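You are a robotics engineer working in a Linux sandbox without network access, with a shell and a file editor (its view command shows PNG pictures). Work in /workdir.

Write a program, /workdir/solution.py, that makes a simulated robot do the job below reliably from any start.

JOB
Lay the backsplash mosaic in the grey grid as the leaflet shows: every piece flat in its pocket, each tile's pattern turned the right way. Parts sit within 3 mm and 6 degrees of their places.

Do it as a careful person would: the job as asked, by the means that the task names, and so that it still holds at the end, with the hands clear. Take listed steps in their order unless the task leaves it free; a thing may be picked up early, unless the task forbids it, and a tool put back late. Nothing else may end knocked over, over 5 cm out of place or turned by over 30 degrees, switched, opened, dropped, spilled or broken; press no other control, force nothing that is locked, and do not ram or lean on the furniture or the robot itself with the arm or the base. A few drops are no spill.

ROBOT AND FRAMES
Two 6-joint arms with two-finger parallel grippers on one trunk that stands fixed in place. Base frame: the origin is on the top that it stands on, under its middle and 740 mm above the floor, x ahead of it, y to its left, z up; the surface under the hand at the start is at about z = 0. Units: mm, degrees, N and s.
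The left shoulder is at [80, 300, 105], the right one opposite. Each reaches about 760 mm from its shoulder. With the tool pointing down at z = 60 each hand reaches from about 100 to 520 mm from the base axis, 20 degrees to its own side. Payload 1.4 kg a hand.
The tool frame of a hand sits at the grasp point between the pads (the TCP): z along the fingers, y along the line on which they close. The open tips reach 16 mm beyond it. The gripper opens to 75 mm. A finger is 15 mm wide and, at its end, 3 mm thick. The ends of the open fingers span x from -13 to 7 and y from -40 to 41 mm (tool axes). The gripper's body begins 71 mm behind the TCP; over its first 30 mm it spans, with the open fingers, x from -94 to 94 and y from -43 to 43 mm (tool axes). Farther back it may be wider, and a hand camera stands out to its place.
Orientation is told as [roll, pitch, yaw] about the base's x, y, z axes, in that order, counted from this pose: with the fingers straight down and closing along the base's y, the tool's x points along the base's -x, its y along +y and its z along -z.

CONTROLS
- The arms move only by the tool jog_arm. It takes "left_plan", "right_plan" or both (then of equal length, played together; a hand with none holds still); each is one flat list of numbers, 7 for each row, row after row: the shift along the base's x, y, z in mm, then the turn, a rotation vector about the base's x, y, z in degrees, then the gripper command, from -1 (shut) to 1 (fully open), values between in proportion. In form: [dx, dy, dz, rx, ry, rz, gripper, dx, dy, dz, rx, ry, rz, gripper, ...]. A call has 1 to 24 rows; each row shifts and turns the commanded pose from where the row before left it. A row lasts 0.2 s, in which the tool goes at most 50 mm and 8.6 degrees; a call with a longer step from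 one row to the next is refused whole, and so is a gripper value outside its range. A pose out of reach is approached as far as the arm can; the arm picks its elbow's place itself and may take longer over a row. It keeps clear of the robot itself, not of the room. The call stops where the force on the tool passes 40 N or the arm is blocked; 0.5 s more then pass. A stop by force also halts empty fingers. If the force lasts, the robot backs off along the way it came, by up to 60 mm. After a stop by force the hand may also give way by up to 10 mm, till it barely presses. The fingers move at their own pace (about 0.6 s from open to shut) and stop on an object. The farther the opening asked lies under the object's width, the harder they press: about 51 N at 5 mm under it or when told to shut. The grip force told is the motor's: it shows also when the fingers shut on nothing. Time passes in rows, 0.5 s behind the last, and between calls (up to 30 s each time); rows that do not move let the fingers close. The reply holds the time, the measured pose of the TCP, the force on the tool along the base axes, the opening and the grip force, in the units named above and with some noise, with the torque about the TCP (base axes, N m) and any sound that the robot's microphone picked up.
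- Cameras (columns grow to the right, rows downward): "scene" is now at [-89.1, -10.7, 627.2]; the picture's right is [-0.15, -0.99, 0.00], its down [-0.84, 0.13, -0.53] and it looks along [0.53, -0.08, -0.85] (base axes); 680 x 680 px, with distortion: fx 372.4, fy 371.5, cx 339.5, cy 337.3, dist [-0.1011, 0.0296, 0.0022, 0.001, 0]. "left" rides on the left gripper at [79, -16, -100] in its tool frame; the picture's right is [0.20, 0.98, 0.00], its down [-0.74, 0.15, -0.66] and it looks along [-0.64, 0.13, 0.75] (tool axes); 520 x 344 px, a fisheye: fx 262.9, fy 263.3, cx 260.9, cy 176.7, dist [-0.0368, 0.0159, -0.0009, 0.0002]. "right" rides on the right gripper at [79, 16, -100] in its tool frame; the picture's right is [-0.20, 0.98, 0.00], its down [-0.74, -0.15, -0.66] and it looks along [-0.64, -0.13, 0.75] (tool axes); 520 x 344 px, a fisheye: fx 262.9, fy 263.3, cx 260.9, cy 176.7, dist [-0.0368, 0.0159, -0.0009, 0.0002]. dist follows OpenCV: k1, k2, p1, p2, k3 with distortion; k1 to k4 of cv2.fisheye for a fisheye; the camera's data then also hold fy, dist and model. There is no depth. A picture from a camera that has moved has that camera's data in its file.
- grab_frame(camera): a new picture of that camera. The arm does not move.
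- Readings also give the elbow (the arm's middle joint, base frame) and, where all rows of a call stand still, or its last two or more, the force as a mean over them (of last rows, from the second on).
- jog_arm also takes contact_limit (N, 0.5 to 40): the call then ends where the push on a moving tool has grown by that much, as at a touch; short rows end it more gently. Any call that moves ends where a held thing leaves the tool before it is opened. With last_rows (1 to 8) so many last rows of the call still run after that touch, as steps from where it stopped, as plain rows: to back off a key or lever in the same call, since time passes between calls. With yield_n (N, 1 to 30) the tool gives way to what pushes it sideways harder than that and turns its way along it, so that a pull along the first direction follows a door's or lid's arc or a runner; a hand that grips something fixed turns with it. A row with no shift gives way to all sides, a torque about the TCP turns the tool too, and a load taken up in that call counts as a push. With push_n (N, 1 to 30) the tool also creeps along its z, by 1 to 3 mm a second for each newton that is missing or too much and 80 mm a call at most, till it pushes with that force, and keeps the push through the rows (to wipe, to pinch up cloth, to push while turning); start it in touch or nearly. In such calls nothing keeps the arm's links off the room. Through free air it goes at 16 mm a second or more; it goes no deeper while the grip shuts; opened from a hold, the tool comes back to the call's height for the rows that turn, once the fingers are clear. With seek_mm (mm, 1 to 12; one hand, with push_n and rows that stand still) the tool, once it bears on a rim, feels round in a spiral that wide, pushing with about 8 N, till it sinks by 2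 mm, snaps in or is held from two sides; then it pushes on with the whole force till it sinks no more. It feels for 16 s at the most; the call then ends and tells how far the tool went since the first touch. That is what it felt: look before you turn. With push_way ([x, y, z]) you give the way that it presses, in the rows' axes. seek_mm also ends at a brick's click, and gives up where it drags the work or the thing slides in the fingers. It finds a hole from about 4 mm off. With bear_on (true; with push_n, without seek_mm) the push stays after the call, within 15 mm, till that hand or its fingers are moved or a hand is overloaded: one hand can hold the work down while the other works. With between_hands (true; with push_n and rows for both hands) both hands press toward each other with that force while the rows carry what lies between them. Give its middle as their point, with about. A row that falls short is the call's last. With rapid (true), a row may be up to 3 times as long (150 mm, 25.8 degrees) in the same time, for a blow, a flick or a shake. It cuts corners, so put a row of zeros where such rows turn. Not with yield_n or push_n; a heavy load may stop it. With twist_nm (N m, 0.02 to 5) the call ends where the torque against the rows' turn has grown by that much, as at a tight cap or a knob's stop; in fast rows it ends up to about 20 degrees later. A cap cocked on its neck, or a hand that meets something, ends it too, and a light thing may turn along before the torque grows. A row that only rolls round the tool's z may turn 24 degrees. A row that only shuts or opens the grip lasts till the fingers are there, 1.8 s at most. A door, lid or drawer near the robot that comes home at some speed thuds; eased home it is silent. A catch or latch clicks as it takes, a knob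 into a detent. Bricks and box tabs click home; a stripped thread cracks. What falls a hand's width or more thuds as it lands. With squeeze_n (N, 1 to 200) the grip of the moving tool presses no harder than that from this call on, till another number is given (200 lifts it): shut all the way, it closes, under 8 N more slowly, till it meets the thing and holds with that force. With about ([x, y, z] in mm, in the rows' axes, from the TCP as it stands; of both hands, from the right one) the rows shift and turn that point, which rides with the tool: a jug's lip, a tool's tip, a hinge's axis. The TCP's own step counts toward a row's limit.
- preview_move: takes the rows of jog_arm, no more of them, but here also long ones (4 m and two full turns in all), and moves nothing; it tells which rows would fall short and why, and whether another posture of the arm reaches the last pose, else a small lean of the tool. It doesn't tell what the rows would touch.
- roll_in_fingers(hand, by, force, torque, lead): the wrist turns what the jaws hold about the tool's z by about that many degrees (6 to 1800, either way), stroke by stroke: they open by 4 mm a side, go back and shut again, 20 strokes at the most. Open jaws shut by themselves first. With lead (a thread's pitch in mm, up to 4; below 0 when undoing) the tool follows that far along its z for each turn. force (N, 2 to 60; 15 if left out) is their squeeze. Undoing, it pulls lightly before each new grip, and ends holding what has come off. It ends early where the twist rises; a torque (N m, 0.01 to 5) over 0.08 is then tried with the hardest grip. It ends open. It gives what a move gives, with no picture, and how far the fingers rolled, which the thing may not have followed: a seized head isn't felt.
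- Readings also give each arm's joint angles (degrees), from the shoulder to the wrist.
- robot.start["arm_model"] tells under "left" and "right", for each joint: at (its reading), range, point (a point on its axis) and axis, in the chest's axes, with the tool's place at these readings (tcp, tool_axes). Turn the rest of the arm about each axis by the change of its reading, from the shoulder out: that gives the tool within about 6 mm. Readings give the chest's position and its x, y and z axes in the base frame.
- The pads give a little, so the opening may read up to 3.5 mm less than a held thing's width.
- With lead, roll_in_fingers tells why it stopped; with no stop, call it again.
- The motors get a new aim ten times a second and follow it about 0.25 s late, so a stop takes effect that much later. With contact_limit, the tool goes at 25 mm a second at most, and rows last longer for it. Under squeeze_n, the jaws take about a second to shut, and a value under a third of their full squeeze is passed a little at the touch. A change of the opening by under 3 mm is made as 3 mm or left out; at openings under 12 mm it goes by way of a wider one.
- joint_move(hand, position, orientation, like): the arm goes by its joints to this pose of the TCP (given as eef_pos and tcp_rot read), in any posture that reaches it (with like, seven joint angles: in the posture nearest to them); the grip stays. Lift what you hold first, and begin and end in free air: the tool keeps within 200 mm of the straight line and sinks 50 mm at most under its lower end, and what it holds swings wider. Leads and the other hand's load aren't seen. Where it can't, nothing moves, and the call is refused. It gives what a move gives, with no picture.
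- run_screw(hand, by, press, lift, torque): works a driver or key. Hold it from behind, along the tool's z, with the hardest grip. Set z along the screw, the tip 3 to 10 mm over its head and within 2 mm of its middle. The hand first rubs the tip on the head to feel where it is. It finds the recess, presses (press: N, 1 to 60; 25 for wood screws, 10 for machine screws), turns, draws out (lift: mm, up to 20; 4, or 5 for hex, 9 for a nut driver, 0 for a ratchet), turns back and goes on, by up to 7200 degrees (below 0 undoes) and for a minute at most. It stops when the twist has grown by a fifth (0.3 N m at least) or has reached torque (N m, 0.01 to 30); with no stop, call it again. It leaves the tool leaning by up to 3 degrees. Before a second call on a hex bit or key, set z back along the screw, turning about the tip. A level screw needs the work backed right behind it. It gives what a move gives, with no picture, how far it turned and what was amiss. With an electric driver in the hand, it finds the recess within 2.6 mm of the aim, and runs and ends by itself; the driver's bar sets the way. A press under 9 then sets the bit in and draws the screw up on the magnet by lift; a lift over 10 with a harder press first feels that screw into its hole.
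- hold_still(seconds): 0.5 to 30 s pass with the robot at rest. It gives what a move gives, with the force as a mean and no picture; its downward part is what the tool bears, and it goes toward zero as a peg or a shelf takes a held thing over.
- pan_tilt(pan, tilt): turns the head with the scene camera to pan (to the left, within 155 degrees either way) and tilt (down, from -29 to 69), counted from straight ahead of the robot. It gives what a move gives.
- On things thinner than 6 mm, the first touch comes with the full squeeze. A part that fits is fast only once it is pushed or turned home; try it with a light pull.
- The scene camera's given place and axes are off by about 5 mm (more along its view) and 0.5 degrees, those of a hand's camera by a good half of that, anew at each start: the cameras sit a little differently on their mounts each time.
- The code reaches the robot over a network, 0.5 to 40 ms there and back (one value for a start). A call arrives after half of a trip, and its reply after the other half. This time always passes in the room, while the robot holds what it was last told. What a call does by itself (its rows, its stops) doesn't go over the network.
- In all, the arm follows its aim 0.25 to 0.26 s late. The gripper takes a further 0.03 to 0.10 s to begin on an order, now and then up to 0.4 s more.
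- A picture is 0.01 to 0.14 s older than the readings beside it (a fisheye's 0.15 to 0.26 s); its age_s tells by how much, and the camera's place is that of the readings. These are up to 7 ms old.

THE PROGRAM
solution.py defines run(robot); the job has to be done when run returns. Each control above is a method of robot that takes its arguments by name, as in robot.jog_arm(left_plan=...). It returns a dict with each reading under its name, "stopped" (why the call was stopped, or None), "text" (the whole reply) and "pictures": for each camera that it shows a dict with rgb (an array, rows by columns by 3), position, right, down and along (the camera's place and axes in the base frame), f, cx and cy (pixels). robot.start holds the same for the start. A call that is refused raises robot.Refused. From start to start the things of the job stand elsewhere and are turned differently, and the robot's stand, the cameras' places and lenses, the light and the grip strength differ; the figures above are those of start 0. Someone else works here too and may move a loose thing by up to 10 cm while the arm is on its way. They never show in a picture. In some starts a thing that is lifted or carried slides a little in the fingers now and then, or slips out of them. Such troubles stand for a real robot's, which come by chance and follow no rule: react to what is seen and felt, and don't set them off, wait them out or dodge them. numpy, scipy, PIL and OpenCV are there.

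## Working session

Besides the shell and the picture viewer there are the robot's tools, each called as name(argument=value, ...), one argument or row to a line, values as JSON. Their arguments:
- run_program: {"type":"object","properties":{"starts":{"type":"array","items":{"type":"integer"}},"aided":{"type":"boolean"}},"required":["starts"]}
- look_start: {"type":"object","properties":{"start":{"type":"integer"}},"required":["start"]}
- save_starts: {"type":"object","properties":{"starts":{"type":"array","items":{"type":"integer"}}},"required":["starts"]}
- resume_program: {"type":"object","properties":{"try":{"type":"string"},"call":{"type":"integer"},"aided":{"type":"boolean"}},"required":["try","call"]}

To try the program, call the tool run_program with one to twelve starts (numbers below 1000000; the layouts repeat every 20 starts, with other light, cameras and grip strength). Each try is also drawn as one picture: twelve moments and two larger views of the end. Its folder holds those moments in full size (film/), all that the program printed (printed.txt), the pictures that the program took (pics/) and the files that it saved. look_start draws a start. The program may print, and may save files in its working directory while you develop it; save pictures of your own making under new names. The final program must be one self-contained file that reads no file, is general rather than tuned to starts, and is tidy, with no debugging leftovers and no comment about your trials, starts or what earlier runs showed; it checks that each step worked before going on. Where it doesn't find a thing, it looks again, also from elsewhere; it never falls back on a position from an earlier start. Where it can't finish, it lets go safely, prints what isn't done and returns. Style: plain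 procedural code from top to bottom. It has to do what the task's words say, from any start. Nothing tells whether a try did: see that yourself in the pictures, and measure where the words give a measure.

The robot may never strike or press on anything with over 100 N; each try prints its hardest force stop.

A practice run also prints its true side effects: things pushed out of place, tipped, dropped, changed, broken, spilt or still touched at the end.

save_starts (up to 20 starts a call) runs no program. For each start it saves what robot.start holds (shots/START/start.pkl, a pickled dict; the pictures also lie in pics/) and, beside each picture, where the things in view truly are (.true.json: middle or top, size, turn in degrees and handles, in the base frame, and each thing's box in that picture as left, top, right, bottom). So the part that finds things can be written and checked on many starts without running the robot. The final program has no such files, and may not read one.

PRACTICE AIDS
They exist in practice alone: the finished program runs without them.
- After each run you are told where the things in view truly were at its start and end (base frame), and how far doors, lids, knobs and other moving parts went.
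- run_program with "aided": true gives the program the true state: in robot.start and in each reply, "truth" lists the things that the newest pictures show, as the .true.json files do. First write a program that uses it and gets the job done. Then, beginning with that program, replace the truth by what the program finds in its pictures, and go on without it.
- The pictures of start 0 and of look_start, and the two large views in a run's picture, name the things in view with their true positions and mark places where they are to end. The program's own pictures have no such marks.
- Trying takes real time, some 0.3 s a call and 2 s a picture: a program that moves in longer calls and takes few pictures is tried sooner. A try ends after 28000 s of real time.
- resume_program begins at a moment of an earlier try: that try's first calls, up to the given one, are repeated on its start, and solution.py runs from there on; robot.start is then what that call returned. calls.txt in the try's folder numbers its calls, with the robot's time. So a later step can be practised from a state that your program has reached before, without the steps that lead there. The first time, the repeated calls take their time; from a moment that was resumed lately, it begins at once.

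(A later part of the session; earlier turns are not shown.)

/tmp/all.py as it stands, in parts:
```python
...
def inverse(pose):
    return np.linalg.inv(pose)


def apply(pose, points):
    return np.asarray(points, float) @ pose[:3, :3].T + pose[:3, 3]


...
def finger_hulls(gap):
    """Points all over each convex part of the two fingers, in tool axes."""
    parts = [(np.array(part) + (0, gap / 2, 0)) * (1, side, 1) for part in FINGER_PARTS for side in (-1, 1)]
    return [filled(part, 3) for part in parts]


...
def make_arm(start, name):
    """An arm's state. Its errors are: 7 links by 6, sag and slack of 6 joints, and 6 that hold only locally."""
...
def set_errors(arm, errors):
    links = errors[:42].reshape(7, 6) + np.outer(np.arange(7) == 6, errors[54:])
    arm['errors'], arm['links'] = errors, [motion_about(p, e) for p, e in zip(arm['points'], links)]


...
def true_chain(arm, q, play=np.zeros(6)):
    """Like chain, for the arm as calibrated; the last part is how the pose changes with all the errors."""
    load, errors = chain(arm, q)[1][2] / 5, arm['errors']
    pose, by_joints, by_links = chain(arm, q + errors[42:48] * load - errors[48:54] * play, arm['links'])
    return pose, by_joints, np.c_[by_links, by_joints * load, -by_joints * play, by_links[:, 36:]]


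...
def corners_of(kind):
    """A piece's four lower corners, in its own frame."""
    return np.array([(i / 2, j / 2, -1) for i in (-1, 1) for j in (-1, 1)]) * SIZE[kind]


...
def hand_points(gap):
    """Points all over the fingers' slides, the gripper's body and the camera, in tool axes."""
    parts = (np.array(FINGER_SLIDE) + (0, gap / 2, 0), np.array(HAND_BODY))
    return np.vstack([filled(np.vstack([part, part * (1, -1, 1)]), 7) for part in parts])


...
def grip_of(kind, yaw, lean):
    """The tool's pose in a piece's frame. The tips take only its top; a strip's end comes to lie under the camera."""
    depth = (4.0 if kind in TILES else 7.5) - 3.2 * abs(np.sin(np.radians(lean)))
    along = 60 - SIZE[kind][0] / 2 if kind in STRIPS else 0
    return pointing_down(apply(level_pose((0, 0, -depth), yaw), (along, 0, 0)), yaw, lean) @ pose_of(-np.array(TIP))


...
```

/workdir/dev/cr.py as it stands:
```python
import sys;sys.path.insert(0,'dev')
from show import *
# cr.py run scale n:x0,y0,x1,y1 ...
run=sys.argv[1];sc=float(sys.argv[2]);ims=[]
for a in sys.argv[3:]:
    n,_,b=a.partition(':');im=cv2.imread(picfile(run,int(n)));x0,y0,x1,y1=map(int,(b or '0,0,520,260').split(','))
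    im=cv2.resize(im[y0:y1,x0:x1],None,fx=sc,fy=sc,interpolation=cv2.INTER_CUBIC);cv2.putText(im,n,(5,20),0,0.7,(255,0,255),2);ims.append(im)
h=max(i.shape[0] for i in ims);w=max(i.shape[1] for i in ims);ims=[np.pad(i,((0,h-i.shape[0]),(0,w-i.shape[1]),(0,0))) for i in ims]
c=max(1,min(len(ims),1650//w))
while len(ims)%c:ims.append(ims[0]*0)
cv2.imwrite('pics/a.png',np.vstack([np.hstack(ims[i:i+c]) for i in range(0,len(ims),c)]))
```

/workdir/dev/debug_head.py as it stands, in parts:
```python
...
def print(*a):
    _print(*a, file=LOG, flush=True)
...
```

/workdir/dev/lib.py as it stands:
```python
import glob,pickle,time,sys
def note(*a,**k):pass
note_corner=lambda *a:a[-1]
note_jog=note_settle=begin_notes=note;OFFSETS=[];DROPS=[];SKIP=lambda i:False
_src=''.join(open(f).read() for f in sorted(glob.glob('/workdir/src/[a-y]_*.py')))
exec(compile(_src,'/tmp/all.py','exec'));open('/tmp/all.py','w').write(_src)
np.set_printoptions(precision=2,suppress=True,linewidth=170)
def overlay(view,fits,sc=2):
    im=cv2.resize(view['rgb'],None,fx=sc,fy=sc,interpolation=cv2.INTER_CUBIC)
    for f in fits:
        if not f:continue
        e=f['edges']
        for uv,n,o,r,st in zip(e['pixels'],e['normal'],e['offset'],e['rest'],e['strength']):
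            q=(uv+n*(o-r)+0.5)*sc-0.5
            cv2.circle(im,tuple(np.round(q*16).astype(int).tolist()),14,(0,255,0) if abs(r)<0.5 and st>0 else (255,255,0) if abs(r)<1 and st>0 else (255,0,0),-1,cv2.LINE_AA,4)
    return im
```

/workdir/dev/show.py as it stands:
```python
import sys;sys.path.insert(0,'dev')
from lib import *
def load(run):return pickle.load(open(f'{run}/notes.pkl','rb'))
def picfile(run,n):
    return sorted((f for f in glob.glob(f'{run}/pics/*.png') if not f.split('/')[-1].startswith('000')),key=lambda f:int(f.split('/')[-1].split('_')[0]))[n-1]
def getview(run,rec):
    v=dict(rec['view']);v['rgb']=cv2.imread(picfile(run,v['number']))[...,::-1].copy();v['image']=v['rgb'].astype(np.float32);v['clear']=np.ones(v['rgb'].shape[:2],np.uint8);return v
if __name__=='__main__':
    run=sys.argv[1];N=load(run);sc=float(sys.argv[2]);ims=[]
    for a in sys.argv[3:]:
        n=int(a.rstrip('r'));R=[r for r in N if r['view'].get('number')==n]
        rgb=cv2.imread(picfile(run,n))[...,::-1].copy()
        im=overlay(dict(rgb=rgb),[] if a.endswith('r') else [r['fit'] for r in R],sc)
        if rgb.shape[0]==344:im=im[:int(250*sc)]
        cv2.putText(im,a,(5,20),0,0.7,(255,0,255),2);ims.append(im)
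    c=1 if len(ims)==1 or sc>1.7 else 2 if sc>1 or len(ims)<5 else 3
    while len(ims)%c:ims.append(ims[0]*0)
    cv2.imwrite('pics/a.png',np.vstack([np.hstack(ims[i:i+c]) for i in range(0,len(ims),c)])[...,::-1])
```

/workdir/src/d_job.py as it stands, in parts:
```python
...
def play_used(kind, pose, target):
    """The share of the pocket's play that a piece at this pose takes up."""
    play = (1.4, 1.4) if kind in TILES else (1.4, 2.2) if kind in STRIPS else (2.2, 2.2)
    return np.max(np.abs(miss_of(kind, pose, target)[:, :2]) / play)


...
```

```bash
cd /workdir; python3 dev/fin.py runs/025_start* 2>&1 | sed 's/cubes.*leaflet/ leaflet/' | cut -c1-260; for r in runs/025_start*; do echo $r; grep "short piece\|long piece\|ROLL\|SIDE\|TRUTH.*strip\|TEST DROP\|FALLEN\|PUT BACK\|STOP\|NO PLAN" $r/log.txt | grep -v verify | sed 's/ border strip//; s/ piece at//' | cut -c1-90 > /tmp/$(basename $r).txt; wc -l /tmp/$(basename $r).txt; done
```

```text
runs/025_start101 bad [(15, (275, array([ 0.,  1., 24.]), 0.0, 90)), (17, None), (18, None), (19, None)]  leaflet [(197, [564.0, -181.0, 133.0])]
runs/025_start104 bad [(14, (292, array([ 0.,  0., 24.]), 0.0, 180))]  leaflet [(211, [556.0, -174.0, 133.0])]
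runs/025_start107 bad [(13, (311, array([ 1.,  0., 24.]), 0.0, 180)), (18, None)]  leaflet [(175, [556.0, -158.0, 133.0])]
runs/025_start95 bad [(18, None)]  leaflet [(198, [605.0, -140.0, 133.0])]
runs/025_start96 bad [(14, (300, array([ 0., -1., 24.]), 0.0, 180))]  leaflet [(216, [609.0, -213.0, 133.0])]
runs/025_start97 bad [(12, (302, array([ 1.,  0., 24.]), 0.0, 180))]  leaflet [(218, [611.0, -132.0, 133.0])]
runs/025_start98 bad []  leaflet [(183, [611.0, -141.0, 133.0])]
runs/025_start99 bad [(12, (333, array([ 0.,  2., 26.]), 0.0, 21)), (15, (333, array([ 0.,  1., 24.]), 0.0, 90))]  leaflet [(233, [558.0, -168.0, 133.0])]
runs/025_start101
35 /tmp/025_start101.txt
runs/025_start104
40 /tmp/025_start104.txt
runs/025_start107
42 /tmp/025_start107.txt
runs/025_start95
38 /tmp/025_start95.txt
runs/025_start96
48 /tmp/025_start96.txt
runs/025_start97
48 /tmp/025_start97.txt
runs/025_start98
32 /tmp/025_start98.txt
runs/025_start99
48 /tmp/025_start99.txt
```

```bash
cd /workdir; cat /tmp/025_start101.txt; echo; cat /tmp/025_start99.txt
```

```text
short (0, 114) ('left', 0, 0, 5.6)  [292. 176.] t 833.2 # 127
   TEST DROP 0.6817001015822084
   FALLEN [303.21 -30.59  61.03] 0.0
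   TRUTH short [308.0, 32.0, 27.0] -3.0 0 [19.0, 34.0]
   TRUTH short [308.0, 32.0, 27.0] -3.0 0 [19.0, 34.0]
short (0, 114) ('right', 0, 0, 5.2)  [ 290. -514.] t 897.4 # 135
   TRUTH short [286.0, -51.0, 24.0] 0.0 0 [16.0, 31.0]
short (0, -114) ('right', 0, 0, 3.0)  [315.  28.] t 941.6 # 143
   TEST ROLL
   ROLL 1.0 [ 336.05 -169.36   41.  ] 0 [ 0.01  0.87 -0.5 ] 1.0 [ 0.05  1.   -0.  ]
   TRUTH short [331.0, -167.0, 34.0] 1.0 90 [26.0, 42.0]
short (0, -114) ('right', 0, 0, 2.5)  [ 336. -171.] t 982.0 # 149
   ON ITS SIDE 14.1
   ROLL 19.9 [ 246.05 -168.95   41.  ] 90 [ 0.87 -0.01 -0.5 ] -1.0 [-0.    1.    0.05]
   STOP None ["right hand out of reach, approached as far as the arm can: row 2 (row 2: th
   STOP None ["right hand out of reach, approached as far as the arm can: row 1 (row 1: th
   TRUTH short [242.0, -165.0, 34.0] 90.0 0 [26.0, 41.0]
short (0, -114) ('right', 14, 180, 14.2)  [ 247. -169.] t 1023.0 # 154
   TRUTH short [286.0, -279.0, 24.0] 180.0 0 [16.0, 31.0]
long (88, 0) ('right', 0, 0, 7.5)  [ 286. -562.] t 1073.8 # 161
   TEST DROP 0.8637935895463643
   FALLEN [ 379.96 -171.89   62.73] 0.0
   TRUTH long [385.0, -203.0, 28.0] 80.0 0 [21.0, 36.0]
   TRUTH long [385.0, -203.0, 28.0] 80.0 0 [21.0, 36.0]
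long (88, 0) ('right', 0, 0, 10.5)  [ 390. -208.] t 1122.3 # 169
   TRUTH long [374.0, -165.0, 24.0] 90.0 0 [16.0, 31.0]
long (-88, 0) ('left', -7, 0, 5.2)  [293. 224.] t 1171.9 # 176
   TEST ROLL
   ROLL 0.9 [ 246.05 -168.95   41.  ] 0 [ 0.12 -0.86 -0.5 ] -1.0 [ 0.01  1.   -0.  ]
   TRUTH long [237.0, -163.0, 34.0] -4.0 90 [26.0, 42.0]
long (-88, 0) ('right', 7, 0, 4.7)  [ 242. -167.] t 1249.6 # 182
   ON ITS SIDE 14.3
   TRUTH long [197.0, -165.0, 24.0] 90.0 90 [16.0, 32.0]
   TEST DROP 0.13566032987036955
   FALLEN [381.57 106.04  65.05] 0.0

   STOP stopped in row 7 (right hand): the held thing left the tool; the commanded pose is
   FALLEN [307.02 -49.42  56.85] 0.0
short (0, 114) ('left', 0, 0, 5.4)  [282. 170.] t 870.7 # 134
   TRUTH short [285.0, 180.0, 27.0] 0.0 0 [19.0, 34.0]
short (0, 114) ('left', 0, 0, 5.4)  [284. 173.] t 890.9 # 138
   TEST DROP 0.8712925885723334
   STOP stopped in row 7 (left hand): the held thing left the tool; the commanded pose is 
   FALLEN [287.08 -59.13  63.88] 0.0
short (0, 114) ('left', 0, 0, 5.3)  [297. 131.] t 983.8 # 151
   TRUTH short [303.0, 140.0, 20.0] 1.0 90 [12.0, 28.0]
short (0, 114) ('right', 0, 0, 12.5)  [ 289. -517.] t 1023.4 # 155
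   TRUTH short [285.0, -51.0, 24.0] 0.0 0 [16.0, 31.0]
short (0, -114) ('right', 14, 180, 10.3)  [302. 133.] t 1085.6 # 165
   TRUTH short [303.0, 140.0, 20.0] 1.0 90 [12.0, 28.0]
   TRUTH short [303.0, 140.0, 20.0] 1.0 90 [12.0, 28.0]
short (0, -114) ('right', 14, 180, 10.4)  [302. 133.] t 1157.0 # 172
   ON ITS SIDE 14.2
   ROLL 9.1 [ 242.01 -172.51   41.  ] -90 [ 0.84 -0.24 -0.48] 1.0 [-0.02  1.    0.1 ]
   STOP None ["right hand out of reach, approached as far as the arm can: row 1 (row 1: th
   TRUTH short [242.0, -164.0, 34.0] -91.0 0 [26.0, 41.0]
short (0, -114) ('right', 0, 180, 2.8)  [ 243. -173.] t 1209.9 # 177
   TEST ROLL
   ROLL 21.8 [ 287.01 -172.19   41.  ] -90 [ 0.87  0.01 -0.5 ] 1.0 [ 1.   -0.01 -0.  ]
   TRUTH short [285.0, -165.0, 34.0] -92.0 90 [26.0, 42.0]
short (0, -114) ('right', 14, 0, 13.3)  [ 286. -172.] t 1247.7 # 182
   ON ITS SIDE 14.2
   ROLL 9.2 [ 242.01 -172.51   41.  ] 90 [ 0.84 -0.23 -0.49] -1.0 [ 1.   -0.03 -0.05]
   STOP None ["right hand out of reach, approached as far as the arm can: row 1 (row 1: th
   TRUTH short [243.0, -162.0, 34.0] 88.0 0 [26.0, 41.0]
short (0, -114) ('right', 0, 0, 2.8)  [ 244. -171.] t 1299.9 # 187
   TRUTH short [285.0, -279.0, 24.0] 0.0 0 [16.0, 31.0]
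long (88, 0) ('right', 0, 0, 7.2)  [ 287. -562.] t 1334.8 # 194
   TEST DROP 0.4829764777374742
   FALLEN [ 399.33 -321.99   60.21] 0.0
   TRUTH long [369.0, -397.0, 25.0] 30.0 5 [12.0, 38.0]
   TRUTH long [369.0, -397.0, 25.0] 30.0 5 [12.0, 38.0]
long (88, 0) ('right', 0, 0, 7.3)  [ 372. -402.] t 1387.5 # 202
   TRUTH long [374.0, -165.0, 24.0] 90.0 0 [16.0, 31.0]
long (-88, 0) ('left', -7, 0, 5.0)  [284. 218.] t 1452.7 # 210
   TEST ROLL
   ROLL 1.0 [ 242.01 -172.51   41.  ] 0 [ 0.13 -0.86 -0.5 ] -1.0 [-0.01  1.   -0.  ]
   TRUTH long [240.0, -165.0, 35.0] 0.0 58 [24.0, 46.0]
long (-88, 0) ('right', 7, 0, 4.7)  [ 241. -173.] t 1528.8 # 216
   ON ITS SIDE 14.2
   TRUTH long [197.0, -166.0, 24.0] 90.0 90 [16.0, 32.0]
   TEST DROP 0.6775530843483255
   FALLEN [ 219.42 -287.1    65.86] 0.0
   TRUTH short [285.0, -49.0, 26.0] 0.0 21 [16.0, 36.0]
```

```bash
cd /workdir; grep -n "corner piece" runs/025_start99/log.txt | head -1; awk '/^corner piece/{f=1} f' runs/025_start99/log.txt | grep -v "settle\|  #" | cut -c1-170 | tail -75
```

```text
703:corner piece at (88, 114) ('right', -14, 180, 39.1)  [399.  20.] t 1781.9 # 250
   SEAT corner 0.3 [-0.62 -0.51] [-0.2  -0.2  -0.18 -0.18]
corner piece at (-88, 114) ('left', 0, 90, 18.7)  [396. 168.] t 1922.3 # 270
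   close 1.21 [ 0.83  1.68  0.03  0.46 -0.16 -0.91] [397.02 169.47  29.18] 0.5
   hand 0.83 0.83 [-0.06  0.25  0.   -0.24  1.46 -0.06] gap 14.9
   servo [ 0.08 -0.13] [0.1  0.16] [4.28 4.35 4.27 4.34] 5
   examine corner 1.05 [ 0.35 -0.37 -0.19  0.06 -0.02 -0.08] [198.56 -59.18  34.81] 0.1 [275, 276, 277, 278, 279] [True, True, True, True, True]
   SEAT corner 0.17 [ 0.36 -0.35] [-0.2  -0.19 -0.2  -0.18]
corner piece at (-88, -114) ('right', 7, 0, 10.8)  [ 400. -338.] t 2009.8 # 281
   close 1.73 [-0.19  0.05 -0.03 -0.01 -0.26  0.01] [ 399.63 -337.57   31.  ] 0.3
   TEST DROP 0.6775530843483255
   FALLEN [ 219.42 -287.1    65.86] 0.0
   examine corner 1.22 [ 45.    -4.24  11.56  -0.05  -0.02 -10.79] [ 264.42 -291.34   49.56] 0.1 [283, 284, 285, 286, 287] [True, True, True, True, True]
   TRUTH corner tile [262.0, -285.0, 41.0] -20.0 0 [31.0, 50.0]
   examine corner 1.59 [ 0.14 -0.25 -0.27  0.04  0.   -2.7 ] [ 264.57 -291.59   49.29] 0.0 [290, 291, 292, 293, 294] [True, True, True, True, True]
   TRUTH corner tile [262.0, -285.0, 41.0] -20.0 0 [31.0, 50.0]
   SEAT corner 30.94 [64.73 -5.24] [14.29 14.29 14.3  14.3 ]
corner piece at (-88, -114) ('right', 7, 90, 11.1)  [ 265. -292.] t 2098.2 # 294
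   close 1.26 [-0.5  -0.64  0.01  0.08 -0.02  0.18] [ 264.06 -292.23   49.3 ] 0.1
   hand 0.44 0.34 [-1.32  0.38 -0.06  0.34  0.65  0.29] gap 14.9
   servo [ 0.12 -0.79] [0.12 0.8 ] [5.86 5.88 5.85 5.87] 5.8
   examine corner 1.18 [-0.38 -0.41 -0.06 -0.03  0.01 -1.26] [ 199.43 -287.21   34.94] 0.0 [299, 300, 301, 302, 303] [True, True, True, True, True]
   TRUTH corner tile [197.0, -279.0, 26.0] -90.0 0 [16.0, 35.0]
   SEAT corner 0.27 [-0.39 -0.42] [-0.05 -0.06 -0.06 -0.06]
verify blue piece at (52, 78) 0.98
   SEAT blue 0.46 [0.19 0.62] [-0.47 -0.28 -0.01  0.19]
verify yellow piece at (52, 26) 0.96
   SEAT yellow 0.39 [0.48 0.43] [ 0.05 -0.12 -0.03 -0.19]
verify yellow piece at (52, -26) 0.97
   SEAT yellow 0.41 [-0.43 -0.56] [ 0.02 -0.07 -0.18 -0.27]
verify blue piece at (52, -78) 0.96
   SEAT blue 0.27 [-0.25 -0.25] [-0.53  0.11 -0.6   0.04]
verify green piece at (0, 78) 0.94
   SEAT green 0.41 [-0.39 -0.55] [ 0.18  0.23 -0.11 -0.06]
verify red piece at (0, 26) 0.95
   SEAT red 0.51 [ 0.64 -0.3 ] [ 0.03 -0.07  0.17  0.07]
verify red piece at (0, -26) 0.99
   SEAT red 0.51 [-0.61 -0.57] [ 0.37 -0.03  0.19 -0.22]
verify green piece at (0, -78) 0.95
   SEAT green 0.43 [ 0.58 -0.16] [-0.19 -0.21 -0.02 -0.04]
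verify blue piece at (-52, 78) 0.98
   SEAT blue 0.35 [ 0.44 -0.13] [ 0.64  0.16  0.26 -0.21]
verify yellow piece at (-52, 26) 0.99
   SEAT yellow 0.28 [-0.28  0.06] [0.29 0.12 0.19 0.02]
verify yellow piece at (-52, -26) 1.0
   SEAT yellow 0.37 [-0.47 -0.41] [-0.   -0.04  0.09  0.05]
verify blue piece at (-52, -78) 0.99
   SEAT blue 0.53 [-0.49  0.06] [-0.3  -0.48  0.06 -0.12]
verify short piece at (0, 114) 0.95
   SEAT short 1.85 [-0.36  3.31] [0.62 4.52 0.5  4.39]
   strip 1.11 0.69
   examine short 0.89 [ 0.18  0.53  1.68  2.57 -0.1   0.45] [286.02 -57.8   32.68] 2.6 [310, 311, 312] [True, True, True]
   TRUTH short border strip [285.0, -49.0, 26.0] 0.0 21 [16.0, 36.0]
   SEAT short 0.76 [-0.16  1.07] [1.17 1.89 1.5  2.22]
verify short piece at (0, -114) 1.0
   SEAT short 0.17 [-0.13 -0.31] [ 0.17 -0.13 -0.01 -0.32]
verify long piece at (88, 0) 0.99
   SEAT long 0.89 [-1.2  -0.01] [-0.9  -0.16  0.26  0.99]
verify long piece at (-88, 0) 0.79
   SEAT long 0.36 [ 0.49 -0.37] [1.34 0.2  2.71 1.57]
verify corner piece at (88, 114) 0.59
   examine corner 1.0 [-0.18 -0.06 -0.05  0.04  0.02  2.1 ] [374.71 -58.61  34.95] 0.0 [313, 314, 315, 316, 317] [True, True, True, True, True]
   TRUTH corner tile [374.0, -52.0, 26.0] 180.0 0 [16.0, 35.0]
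   SEAT corner 0.48 [ 0.49 -1.02] [-0.06 -0.04 -0.06 -0.05]
verify corner piece at (88, -114) 0.46
   examine corner 1.26 [ 0.07 -0.02 -0.19 -0.04 -0.06 -0.53] [ 375.23 -286.11   34.81] 0.1 [320, 321, 322, 323, 324] [True, True, True, True, True]
   TRUTH corner tile [373.0, -279.0, 26.0] 90.0 0 [16.0, 35.0]
   SEAT corner 0.3 [-0.56 -0.54] [-0.19 -0.2  -0.17 -0.19]
verify corner piece at (-88, 114) 0.68
   examine corner 0.9 [ 0.08  0.18 -0.08  0.02 -0.01  0.84] [198.64 -59.    34.92] 0.0 [325, 326, 327, 328, 329] [True, True, True, True, True]
   TRUTH corner tile [198.0, -51.0, 26.0] 0.0 0 [16.0, 35.0]
   SEAT corner 0.24 [ 0.43 -0.18] [-0.08 -0.08 -0.08 -0.07]
verify corner piece at (-88, -114) 0.69
   examine corner 1.3 [ 0.4  -0.15 -0.14 -0.03  0.03  1.58] [ 199.82 -287.36   34.86] 0.0 [330, 331, 332, 333] [True, True, True, True]
   TRUTH corner tile [197.0, -279.0, 26.0] -90.0 0 [16.0, 35.0]
   SEAT corner 0.28 [ 0.   -0.57] [-0.13 -0.14 -0.14 -0.15]
```

```bash
cd /workdir; cat > dev/hist.py <<'E'
import sys;sys.path.insert(0,'dev')
from show import *
run,name,x,y=sys.argv[1],sys.argv[2],float(sys.argv[3]),float(sys.argv[4]);seen={}
for r in load(run):
    for v in r['views']:
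        T=v.get('truth') or [];T=T['things'] if isinstance(T,dict) else T
        for t in T:
            if name in t['name'] and np.hypot(t['centre'][0]-x,t['centre'][1]-y)<25:seen[v['number']]=(t['centre'],t['yaw'],t['tilt'])
last=None;ln=None
for n in sorted(seen):
    if seen[n]!=last:print('(prev',ln,')',n,seen[n])
    last=seen[n];ln=n
E
python3 dev/hist.py runs/025_start99 short 285 -51; grep -n "t [0-9.]* # \|STOP\|SOUND" runs/025_start99/log.txt | sed -n '14,60p' | cut -c1-250
```

```text
(prev None ) 158 ([287.0, -50.0, 52.0], 0.0, 1)
(prev 158 ) 159 ([286.0, -50.0, 40.0], 0.0, 1)
(prev 159 ) 160 ([286.0, -52.0, 27.0], 0.0, 0)
(prev 160 ) 161 ([285.0, -51.0, 28.0], 0.0, 0)
(prev 161 ) 162 ([285.0, -51.0, 27.0], 0.0, 0)
(prev 162 ) 163 ([285.0, -51.0, 24.0], 0.0, 0)
(prev 212 ) 213 ([285.0, -50.0, 26.0], 1.0, 22)
(prev 213 ) 214 ([285.0, -50.0, 26.0], 0.0, 22)
(prev 298 ) 301 ([285.0, -49.0, 26.0], 0.0, 21)
323:yellow piece at (-52, -26) ('right', 0, 90, 3.8)  [ 185. -443.] t 660.3 # 109
347:blue piece at (-52, -78) ('right', 0, 0, 3.9)  [181.  95.] t 702.2 # 117
390:short piece at (0, 114) ('left', 0, 0, 5.4)  [282. 170.] t 870.7 # 134
402:short piece at (0, 114) ('left', 0, 0, 5.4)  [284. 173.] t 890.9 # 138
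413:   STOP stopped in row 7 (left hand): the held thing left the tool; the commanded pose is now the  [] [ 11.79  13.58 -20.67   7.47  -0.06  12.57] [292.65  63.44  66.25] 0.0 [-0.9, 1.2, -0.8]
427:short piece at (0, 114) ('left', 0, 0, 5.3)  [297. 131.] t 983.8 # 151
440:short piece at (0, 114) ('right', 0, 0, 12.5)  [ 289. -517.] t 1023.4 # 155
480:short piece at (0, -114) ('right', 14, 180, 10.3)  [302. 133.] t 1085.6 # 165
499:short piece at (0, -114) ('right', 14, 180, 10.4)  [302. 133.] t 1157.0 # 172
508:   STOP None ["right hand out of reach, approached as far as the arm can: row 1 (row 1: the arm would meet the robot's body; short by 14.0 mm and 1.0 degrees)"] [-0.29 -4.44 -2.79  6.88  0.18 -0.83] [ 215.94 -179.55   57.87] 24.1 [0.6, -0.8, 0.1]
516:short piece at (0, -114) ('right', 0, 180, 2.8)  [ 243. -173.] t 1209.9 # 177
530:short piece at (0, -114) ('right', 14, 0, 13.3)  [ 286. -172.] t 1247.7 # 182
538:   STOP None ["right hand out of reach, approached as far as the arm can: row 1 (row 1: the arm would meet the robot's body; short by 10.0 mm and 1.0 degrees)"] [-0.2  -3.91 -2.33  5.77  0.15 -0.87] [ 216.67 -178.54   61.92] 24.1 [0.3, 0.0, -1.4]
546:short piece at (0, -114) ('right', 0, 0, 2.8)  [ 244. -171.] t 1299.9 # 187
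566:long piece at (88, 0) ('right', 0, 0, 7.2)  [ 287. -562.] t 1334.8 # 194
588:long piece at (88, 0) ('right', 0, 0, 7.3)  [ 372. -402.] t 1387.5 # 202
615:long piece at (-88, 0) ('left', -7, 0, 5.0)  [284. 218.] t 1452.7 # 210
634:long piece at (-88, 0) ('right', 7, 0, 4.7)  [ 241. -173.] t 1528.8 # 216
703:corner piece at (88, 114) ('right', -14, 180, 39.1)  [399.  20.] t 1781.9 # 250
725:corner piece at (88, -114) ('right', 0, 90, 26.6)  [ 417. -464.] t 1835.1 # 259
744:corner piece at (-88, 114) ('left', 0, 90, 18.7)  [396. 168.] t 1922.3 # 270
763:corner piece at (-88, -114) ('right', 7, 0, 10.8)  [ 400. -338.] t 2009.8 # 281
787:corner piece at (-88, -114) ('right', 7, 90, 11.1)  [ 265. -292.] t 2098.2 # 294
```

```bash
cd /workdir; sed -n 615,634p runs/025_start99/log.txt | cut -c1-160; head -20 dev/show.py; cat dev/tee.py | head -20
```

```text
long piece at (-88, 0) ('left', -7, 0, 5.0)  [284. 218.] t 1452.7 # 210
     #211 grid (0.5, 39) [-0.13 -0.51  0.57 -0.18 -0.02 -0.12]
     #211 grid (0.87, 9) [-5.56 -7.52  5.72 -1.6  -0.14 -2.05]
   locate long 0.79 1.0 [ 1.08  6.12  0.74 -0.01  0.16  0.64] 34.7 1.0 34.0
     #212 grid (0.86, 10) [ 0.05  0.12 -0.15  0.04  0.01  0.03]
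     #212 grid None None
   close 1.0 [-1.5  -0.99  0.1   0.   -0.34  0.11] [283.73 223.16  34.14] 0.4
      settle [ 1.52  0.27  0.24  0.01 -0.25 -0.19] [-0.05 -0.2   0.07  0.04  0.06  0.03]
      settle [-0.32 -0.33 -0.34  0.02  0.14  0.11] [-0.09 -0.17  0.02 -0.04  0.08 -0.1 ]
   TEST ROLL
   ROLL 1.0 [ 242.01 -172.51   41.  ] 0 [ 0.13 -0.86 -0.5 ] -1.0 [-0.01  1.   -0.  ]
     #213 grid (0.98, 413) [-2.31  1.35  2.24 -0.45 -0.06 -0.24]
     #214 grid (0.93, 995) [ 0.07 -0.88 -0.03 -0.01 -0.13  0.04]
     #215 grid (0.87, 981) [ 0.08 -0.96  0.    0.07  0.04 -0.08]
     #216 grid (0.9, 1050) [ 0.06 -0.38  0.29  0.13 -0.05  0.17]
   strip 0.6 0.51
   examine long 0.71 [-1.23 -0.13  0.9   0.77 -0.72  0.11] [ 240.78 -172.64   41.9 ] 1.1 [214, 215, 216] [True, True, True]
   TRUTH long border strip [240.0, -165.0, 35.0] 0.0 58 [24.0, 46.0]
   SEAT long 78.49 [  0.08 -41.96] [ 9.49  9.71 12.09 12.31]
long piece at (-88, 0) ('right', 7, 0, 4.7)  [ 241. -173.] t 1528.8 # 216
import sys;sys.path.insert(0,'dev')
from lib import *
def load(run):return pickle.load(open(f'{run}/notes.pkl','rb'))
def picfile(run,n):
    return sorted((f for f in glob.glob(f'{run}/pics/*.png') if not f.split('/')[-1].startswith('000')),key=lambda f:int(f.split('/')[-1].split('_')[0]))[n-1]
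def getview(run,rec):
    v=dict(rec['view']);v['rgb']=cv2.imread(picfile(run,v['number']))[...,::-1].copy();v['image']=v['rgb'].astype(np.float32);v['clear']=np.ones(v['rgb'].shape[:2],np.uint8);return v
if __name__=='__main__':
    run=sys.argv[1];N=load(run);sc=float(sys.argv[2]);ims=[]
    for a in sys.argv[3:]:
        n=int(a.rstrip('r'));R=[r for r in N if r['view'].get('number')==n]
        rgb=cv2.imread(picfile(run,n))[...,::-1].copy()
        im=overlay(dict(rgb=rgb),[] if a.endswith('r') else [r['fit'] for r in R],sc)
        if rgb.shape[0]==344:im=im[:int(250*sc)]
        cv2.putText(im,a,(5,20),0,0.7,(255,0,255),2);ims.append(im)
    c=1 if len(ims)==1 or sc>1.7 else 2 if sc>1 or len(ims)<5 else 3
    while len(ims)%c:ims.append(ims[0]*0)
    cv2.imwrite('pics/a.png',np.vstack([np.hstack(ims[i:i+c]) for i in range(0,len(ims),c)])[...,::-1])
import sys;sys.path.insert(0,'dev')
from show import *
for run in sys.argv[1:]:
    N=load(run);last={};seen={}
    for r in N:
        for v in r['views']:seen[v['number']]=v
    for n in sorted(seen):
        T=seen[n].get('truth') or [];T=T['things'] if isinstance(T,dict) else T
        for t in T:
            if 'shirt' in t['name'] or 'cloth' in t['name']:
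                p=last.get(t['name'])
                if p is None or np.abs(np.array(p[1])-t['centre']).max()>2.5:print(run[-11:],t['name'],p and p[0],'->',n,t['centre'])
                last[t['name']]=(n,t['centre'] if p is None or np.abs(np.array(p[1])-t['centre']).max()>2.5 else p[1])
```

```bash
cd /workdir; cat dev/lib.py | head -20; cat > dev/dip.py <<'E'
import sys;sys.path.insert(0,'dev')
from show import *
run=sys.argv[1];t0,t1=map(float,sys.argv[2:4]);kind,lean,yaw=sys.argv[4],int(sys.argv[5]),int(sys.argv[6])
J=pickle.load(open(run+'/jogs.pkl','rb'));st=pickle.load(open('shots/0/start.pkl','rb'));N=load(run)
for j in J:
    if t0<j['t']<t1 and j['held']:
        arm=make_arm(st,j['arm']);set_errors(arm,[r['arm']['errors'] for r in N if r.get('arm',{}).get('name')==j['arm']][-1])
        print(j['t'],j['force'])
        for q in j['aims']:
            T=true_chain(arm,q)[0];c=apply(T@inverse(grip_of(kind,yaw,lean)),corners_of(kind));h=apply(T,np.vstack([hand_points(15),*finger_hulls(15)]))
            print('  ',T[:3,3].round(),T[:3,2].round(2),'piece low',c[c[:,2].argmin()].round(),'hand low',h[h[:,2].argmin()].round())
E
python3 dev/dip.py runs/025_start99 1453 1500 long -7 0
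```

```text
import glob,pickle,time,sys
def note(*a,**k):pass
note_corner=lambda *a:a[-1]
note_jog=note_settle=begin_notes=note;OFFSETS=[];DROPS=[];SKIP=lambda i:False
_src=''.join(open(f).read() for f in sorted(glob.glob('/workdir/src/[a-y]_*.py')))
exec(compile(_src,'/tmp/all.py','exec'));open('/tmp/all.py','w').write(_src)
np.set_printoptions(precision=2,suppress=True,linewidth=170)
def overlay(view,fits,sc=2):
    im=cv2.resize(view['rgb'],None,fx=sc,fy=sc,interpolation=cv2.INTER_CUBIC)
    for f in fits:
        if not f:continue
        e=f['edges']
        for uv,n,o,r,st in zip(e['pixels'],e['normal'],e['offset'],e['rest'],e['strength']):
            q=(uv+n*(o-r)+0.5)*sc-0.5
            cv2.circle(im,tuple(np.round(q*16).astype(int).tolist()),14,(0,255,0) if abs(r)<0.5 and st>0 else (255,255,0) if abs(r)<1 and st>0 else (255,0,0),-1,cv2.LINE_AA,4)
    return im
1472.1 [0.8, -0.1, -1.3]
   [239. 223.  52.] [ 0.13 -0.   -0.99] piece low [182. 230.  27.] hand low [235. 233.  35.]
   [239. 223.  65.] [ 0.13 -0.   -0.99] piece low [182. 230.  40.] hand low [235. 233.  48.]
   [239. 223.  73.] [ 0.13 -0.   -0.99] piece low [182. 230.  48.] hand low [235. 233.  56.]
1473.5 [-1.0, 0.6, -1.8]
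   [240. 222.  72.] [ 0.13 -0.   -0.99] piece low [183. 230.  48.] hand low [236. 233.  55.]
   [240. 222.  72.] [ 0.13 -0.   -0.99] piece low [183. 230.  48.] hand low [236. 233.  55.]
   [240. 222.  72.] [ 0.13 -0.   -0.99] piece low [183. 230.  48.] hand low [236. 233.  55.]
1478.6 [0.9, 0.2, -1.4]
   [247. 215.  69.] [ 0.13 -0.02 -0.99] piece low [189. 221.  44.] hand low [243. 225.  52.]
   [252. 206.  69.] [ 0.13 -0.05 -0.99] piece low [194. 212.  44.] hand low [248. 216.  52.]
   [258. 197.  69.] [ 0.13 -0.08 -0.99] piece low [200. 202.  44.] hand low [253. 206.  51.]
   [263. 185.  68.] [ 0.12 -0.12 -0.98] piece low [410. 193.  44.] hand low [259. 193.  51.]
   [269. 171.  68.] [ 0.12 -0.17 -0.98] piece low [416. 178.  42.] hand low [265. 179.  50.]
   [275. 154.  68.] [ 0.12 -0.22 -0.97] piece low [421. 160.  41.] hand low [271. 161.  49.]
   [281. 134.  67.] [ 0.11 -0.27 -0.96] piece low [427. 139.  40.] hand low [276. 140.  49.]
   [285. 112.  67.] [ 0.11 -0.33 -0.94] piece low [431. 115.  39.] hand low [281. 116.  48.]
   [288.  87.  67.] [ 0.11 -0.39 -0.91] piece low [434.  88.  38.] hand low [283.  89.  47.]
   [288.  59.  66.] [ 0.11 -0.46 -0.88] piece low [434.  59.  37.] hand low [284.  61.  47.]
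   [286.  31.  66.] [ 0.11 -0.52 -0.85] piece low [432.  28.  37.] hand low [282.  31.  46.]
   [282.   2.  65.] [ 0.11 -0.58 -0.81] piece low [428.  -2.  37.] hand low [277.   1.  46.]
   [275. -26.  65.] [ 0.11 -0.63 -0.77] piece low [421. -32.  37.] hand low [271. -28.  45.]
   [267. -52.  64.] [ 0.12 -0.68 -0.73] piece low [413. -59.  38.] hand low [262. -56.  45.]
   [257. -76.  64.] [ 0.12 -0.72 -0.68] piece low [403. -84.  39.] hand low [253. -81.  45.]
   [247. -97.  64.] [ 0.12 -0.75 -0.65] piece low [ 393. -107.   39.] hand low [ 243. -103.   45.]
   [ 237. -115.   64.] [ 0.13 -0.78 -0.61] piece low [ 383. -126.   40.] hand low [ 233. -122.   45.]
   [ 227. -131.   63.] [ 0.13 -0.8  -0.58] piece low [ 373. -142.   41.] hand low [ 223. -138.   45.]
   [ 218. -144.   63.] [ 0.13 -0.82 -0.55] piece low [ 364. -156.   42.] hand low [ 214. -152.   45.]
   [ 209. -156.   63.] [ 0.14 -0.84 -0.53] piece low [ 356. -169.   43.] hand low [ 206. -164.   45.]
   [ 201. -167.   63.] [ 0.14 -0.85 -0.5 ] piece low [ 348. -180.   43.] hand low [ 197. -176.   45.]
   [ 201. -167.   63.] [ 0.14 -0.85 -0.5 ] piece low [ 348. -180.   43.] hand low [ 197. -176.   45.]
   [ 201. -167.   63.] [ 0.14 -0.85 -0.5 ] piece low [ 348. -180.   43.] hand low [ 197. -176.   45.]
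1479.9 [-0.1, 1.4, 0.3]
   [ 200. -164.   56.] [ 0.13 -0.85 -0.51] piece low [ 347. -179.   36.] hand low [ 196. -173.   38.]
   [ 200. -166.   52.] [ 0.13 -0.86 -0.5 ] piece low [ 347. -181.   33.] hand low [ 196. -175.   34.]
   [ 200. -166.   52.] [ 0.13 -0.86 -0.5 ] piece low [ 347. -181.   33.] hand low [ 196. -175.   34.]
   [ 200. -166.   52.] [ 0.13 -0.86 -0.5 ] piece low [ 347. -181.   33.] hand low [ 196. -175.   34.]
1481.4 [0.3, 14.6, 10.2]
   [ 198. -163.   45.] [ 0.13 -0.85 -0.51] piece low [ 344. -178.   25.] hand low [ 194. -172.   28.]
   [ 197. -165.   43.] [ 0.13 -0.86 -0.49] piece low [ 344. -180.   24.] hand low [ 193. -174.   26.]
   [ 197. -165.   43.] [ 0.13 -0.86 -0.49] piece low [ 344. -180.   24.] hand low [ 193. -174.   26.]
   [ 197. -165.   43.] [ 0.13 -0.86 -0.49] piece low [ 344. -180.   24.] hand low [ 193. -174.   26.]
```

```bash
cd /workdir; python3 - <<'E'
import sys;sys.path.insert(0,'dev')
from show import *
seen={}
for r in load('runs/025_start99'):
    for v in r['views']:seen[v['number']]=v
for n in (210,211,212,213,214):
    if n not in seen:continue
    T=seen[n].get('truth') or [];T=T['things'] if isinstance(T,dict) else T
    print(n,[(t['name'][:5],t['centre'],t['yaw'],t['tilt'],t['z']) for t in T if 'strip' in t['name']])
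J=pickle.load(open('runs/025_start99/jogs.pkl','rb'))
for j in J:
    if 1440<j['t']<1490:print(j['arm'],j['t'],len(j['aims']),j['force'],j['gap'],j['held'],j['aims'][-1]-j['q'])
E
python3 dev/cr.py runs/025_start99 1.5 212:0,0,520,344 213:0,0,520,344
```

```text
Traceback (most recent call last):
  File "<stdin>", line 9, in <module>
KeyError: 'z'
```

View /workdir/pics/a.png

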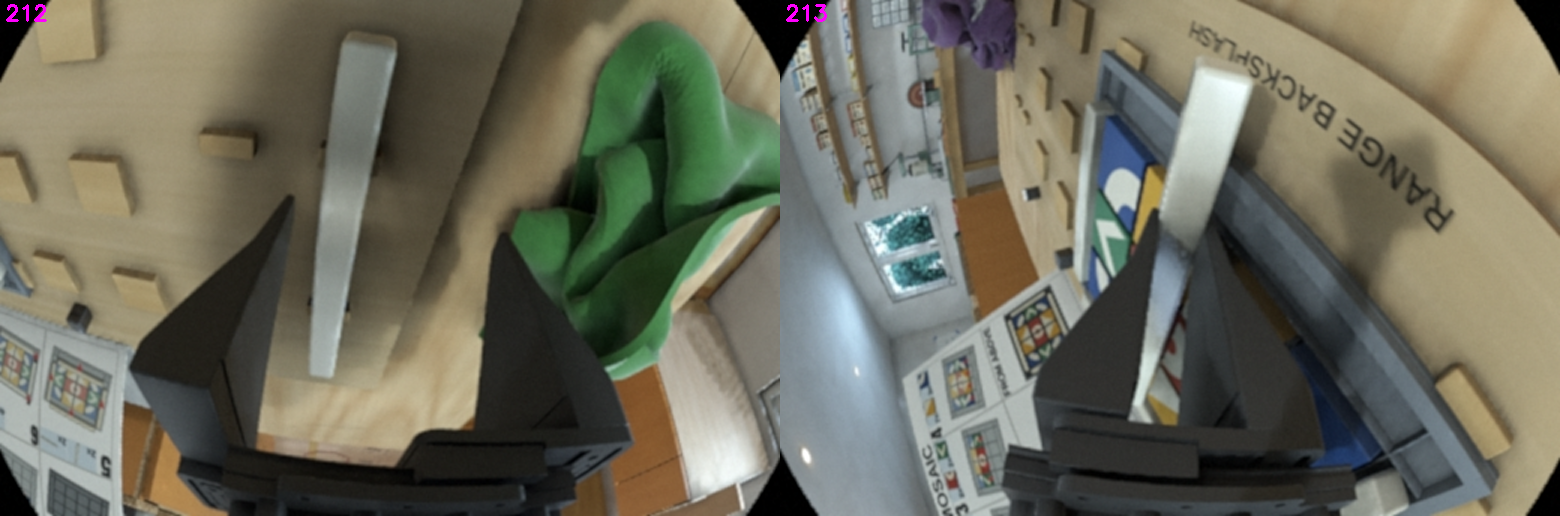

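```bash
cd /workdir; python3 - <<'E'
import sys;sys.path.insert(0,'dev')
from show import *
seen={}
for r in load('runs/025_start99'):
    for v in r['views']:seen[v['number']]=v
for n in (209,210,211,212,213,214):
    if n not in seen:continue
    T=seen[n].get('truth') or [];T=T['things'] if isinstance(T,dict) else T
    print(n,[(t['name'][:5],t['centre'],t['yaw'],t['tilt']) for t in T if 'strip' in t['name']])
J=pickle.load(open('runs/025_start99/jogs.pkl','rb'))
for j in J:
    if 1440<j['t']<1490:print(j['arm'],j['t'],len(j['aims']),j['force'],j['gap'],j['held'],j['aims'][-1]-j['q'])
E
```

```text
209 [('long ', [285.0, 230.0, 27.0], 0.0, 0), ('short', [285.0, -279.0, 24.0], 0.0, 0), ('long ', [374.0, -165.0, 24.0], 90.0, 0), ('short', [285.0, -51.0, 24.0], 0.0, 0)]
210 [('long ', [285.0, 230.0, 27.0], 0.0, 0), ('short', [285.0, -279.0, 24.0], 0.0, 0), ('long ', [374.0, -165.0, 24.0], 90.0, 0), ('short', [285.0, -51.0, 24.0], 0.0, 0)]
211 [('long ', [285.0, 230.0, 27.0], 0.0, 0), ('short', [285.0, -279.0, 24.0], 0.0, 0), ('long ', [374.0, -165.0, 24.0], 90.0, 0), ('short', [285.0, -51.0, 24.0], 0.0, 0)]
212 [('long ', [285.0, 230.0, 27.0], 0.0, 0), ('short', [285.0, -279.0, 24.0], 0.0, 0), ('long ', [374.0, -165.0, 24.0], 90.0, 0), ('short', [285.0, -51.0, 24.0], 0.0, 0)]
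213 [('long ', [241.0, -166.0, 41.0], 1.0, 58), ('short', [285.0, -280.0, 24.0], 0.0, 0), ('long ', [374.0, -166.0, 24.0], 90.0, 0), ('short', [285.0, -50.0, 26.0], 1.0, 22)]
214 [('long ', [240.0, -165.0, 35.0], 0.0, 58), ('short', [285.0, -280.0, 24.0], 0.0, 0), ('long ', [374.0, -166.0, 24.0], 90.0, 0), ('short', [285.0, -50.0, 26.0], 0.0, 22)]
right 1444.6 24 [1.6, -0.7, 0.4] 74.5 False [-0.04 -0.   -0.7   0.68 -0.55  0.81]
right 1450.1 24 [0.1, -0.6, 1.2] 74.5 False [-0.    0.05 -0.27 -0.31  0.44  0.95]
right 1452.7 10 [-0.1, -0.8, -0.1] 74.5 False [-0.13  0.18 -0.73 -0.13  0.65  0.83]
left 1458.8 24 [1.5, -0.8, 0.1] 74.9 False [ 0.14 -0.24  0.31  0.29  0.21  0.65]
left 1462.3 15 [-0.2, -0.9, 0.1] 74.9 False [ 0.1   0.06  0.24 -0.48 -0.18  0.45]
left 1464.6 7 [0.8, 0.1, 0.8] 74.9 False [ 0.15 -0.08  0.18 -0.53 -0.33 -0.02]
left 1465.8 2 [1.2, -0.9, 0.0] 30.2 False [ 0.04  0.15 -0.37  0.02  0.63  0.56]
left 1467.7 7 [0.5, 0.4, 0.3] 30.2 False [-0.09  0.09  0.04 -0.49  0.52  0.27]
left 1469.7 7 [0.2, -0.2, 1.3] 30.2 False [ 0.06  0.17  0.12 -0.34  0.48  0.65]
left 1471.0 3 [-2.1, 1.2, 3.1] 15.1 False [-0.06  0.04  0.19 -0.41  0.41  0.63]
left 1472.1 3 [0.8, -0.1, -1.3] 15.1 True [-0.08 -0.38 -0.29  0.95 -0.2  -0.38]
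left 1473.5 3 [-1.0, 0.6, -1.8] 15.1 True [-0.03 -0.01 -0.38  0.47 -0.09 -0.26]
left 1478.6 23 [0.9, 0.2, -1.4] 15.3 True [ 0.24  0.41 -0.23 -1.54  0.49  0.65]
left 1479.9 4 [-0.1, 1.4, 0.3] 15.3 True [ 0.18  0.43 -0.27 -1.74  0.23  0.29]
left 1481.4 4 [0.3, 14.6, 10.2] 15.3 True [ 0.29  0.62 -0.16 -1.78  0.14  0.5 ]
left 1482.7 3 [-1.0, 3.2, 1.0] 24.1 False [ 0.22  0.16  0.09 -0.96  0.27  0.42]
left 1483.8 3 [0.1, -1.3, -0.9] 24.3 False [-0.35 -0.63  0.26  0.94 -0.99 -0.37]
left 1485.0 3 [-0.4, 0.1, -2.1] 24.3 False [-0.04  0.07 -0.48  1.47 -0.14  0.25]
```

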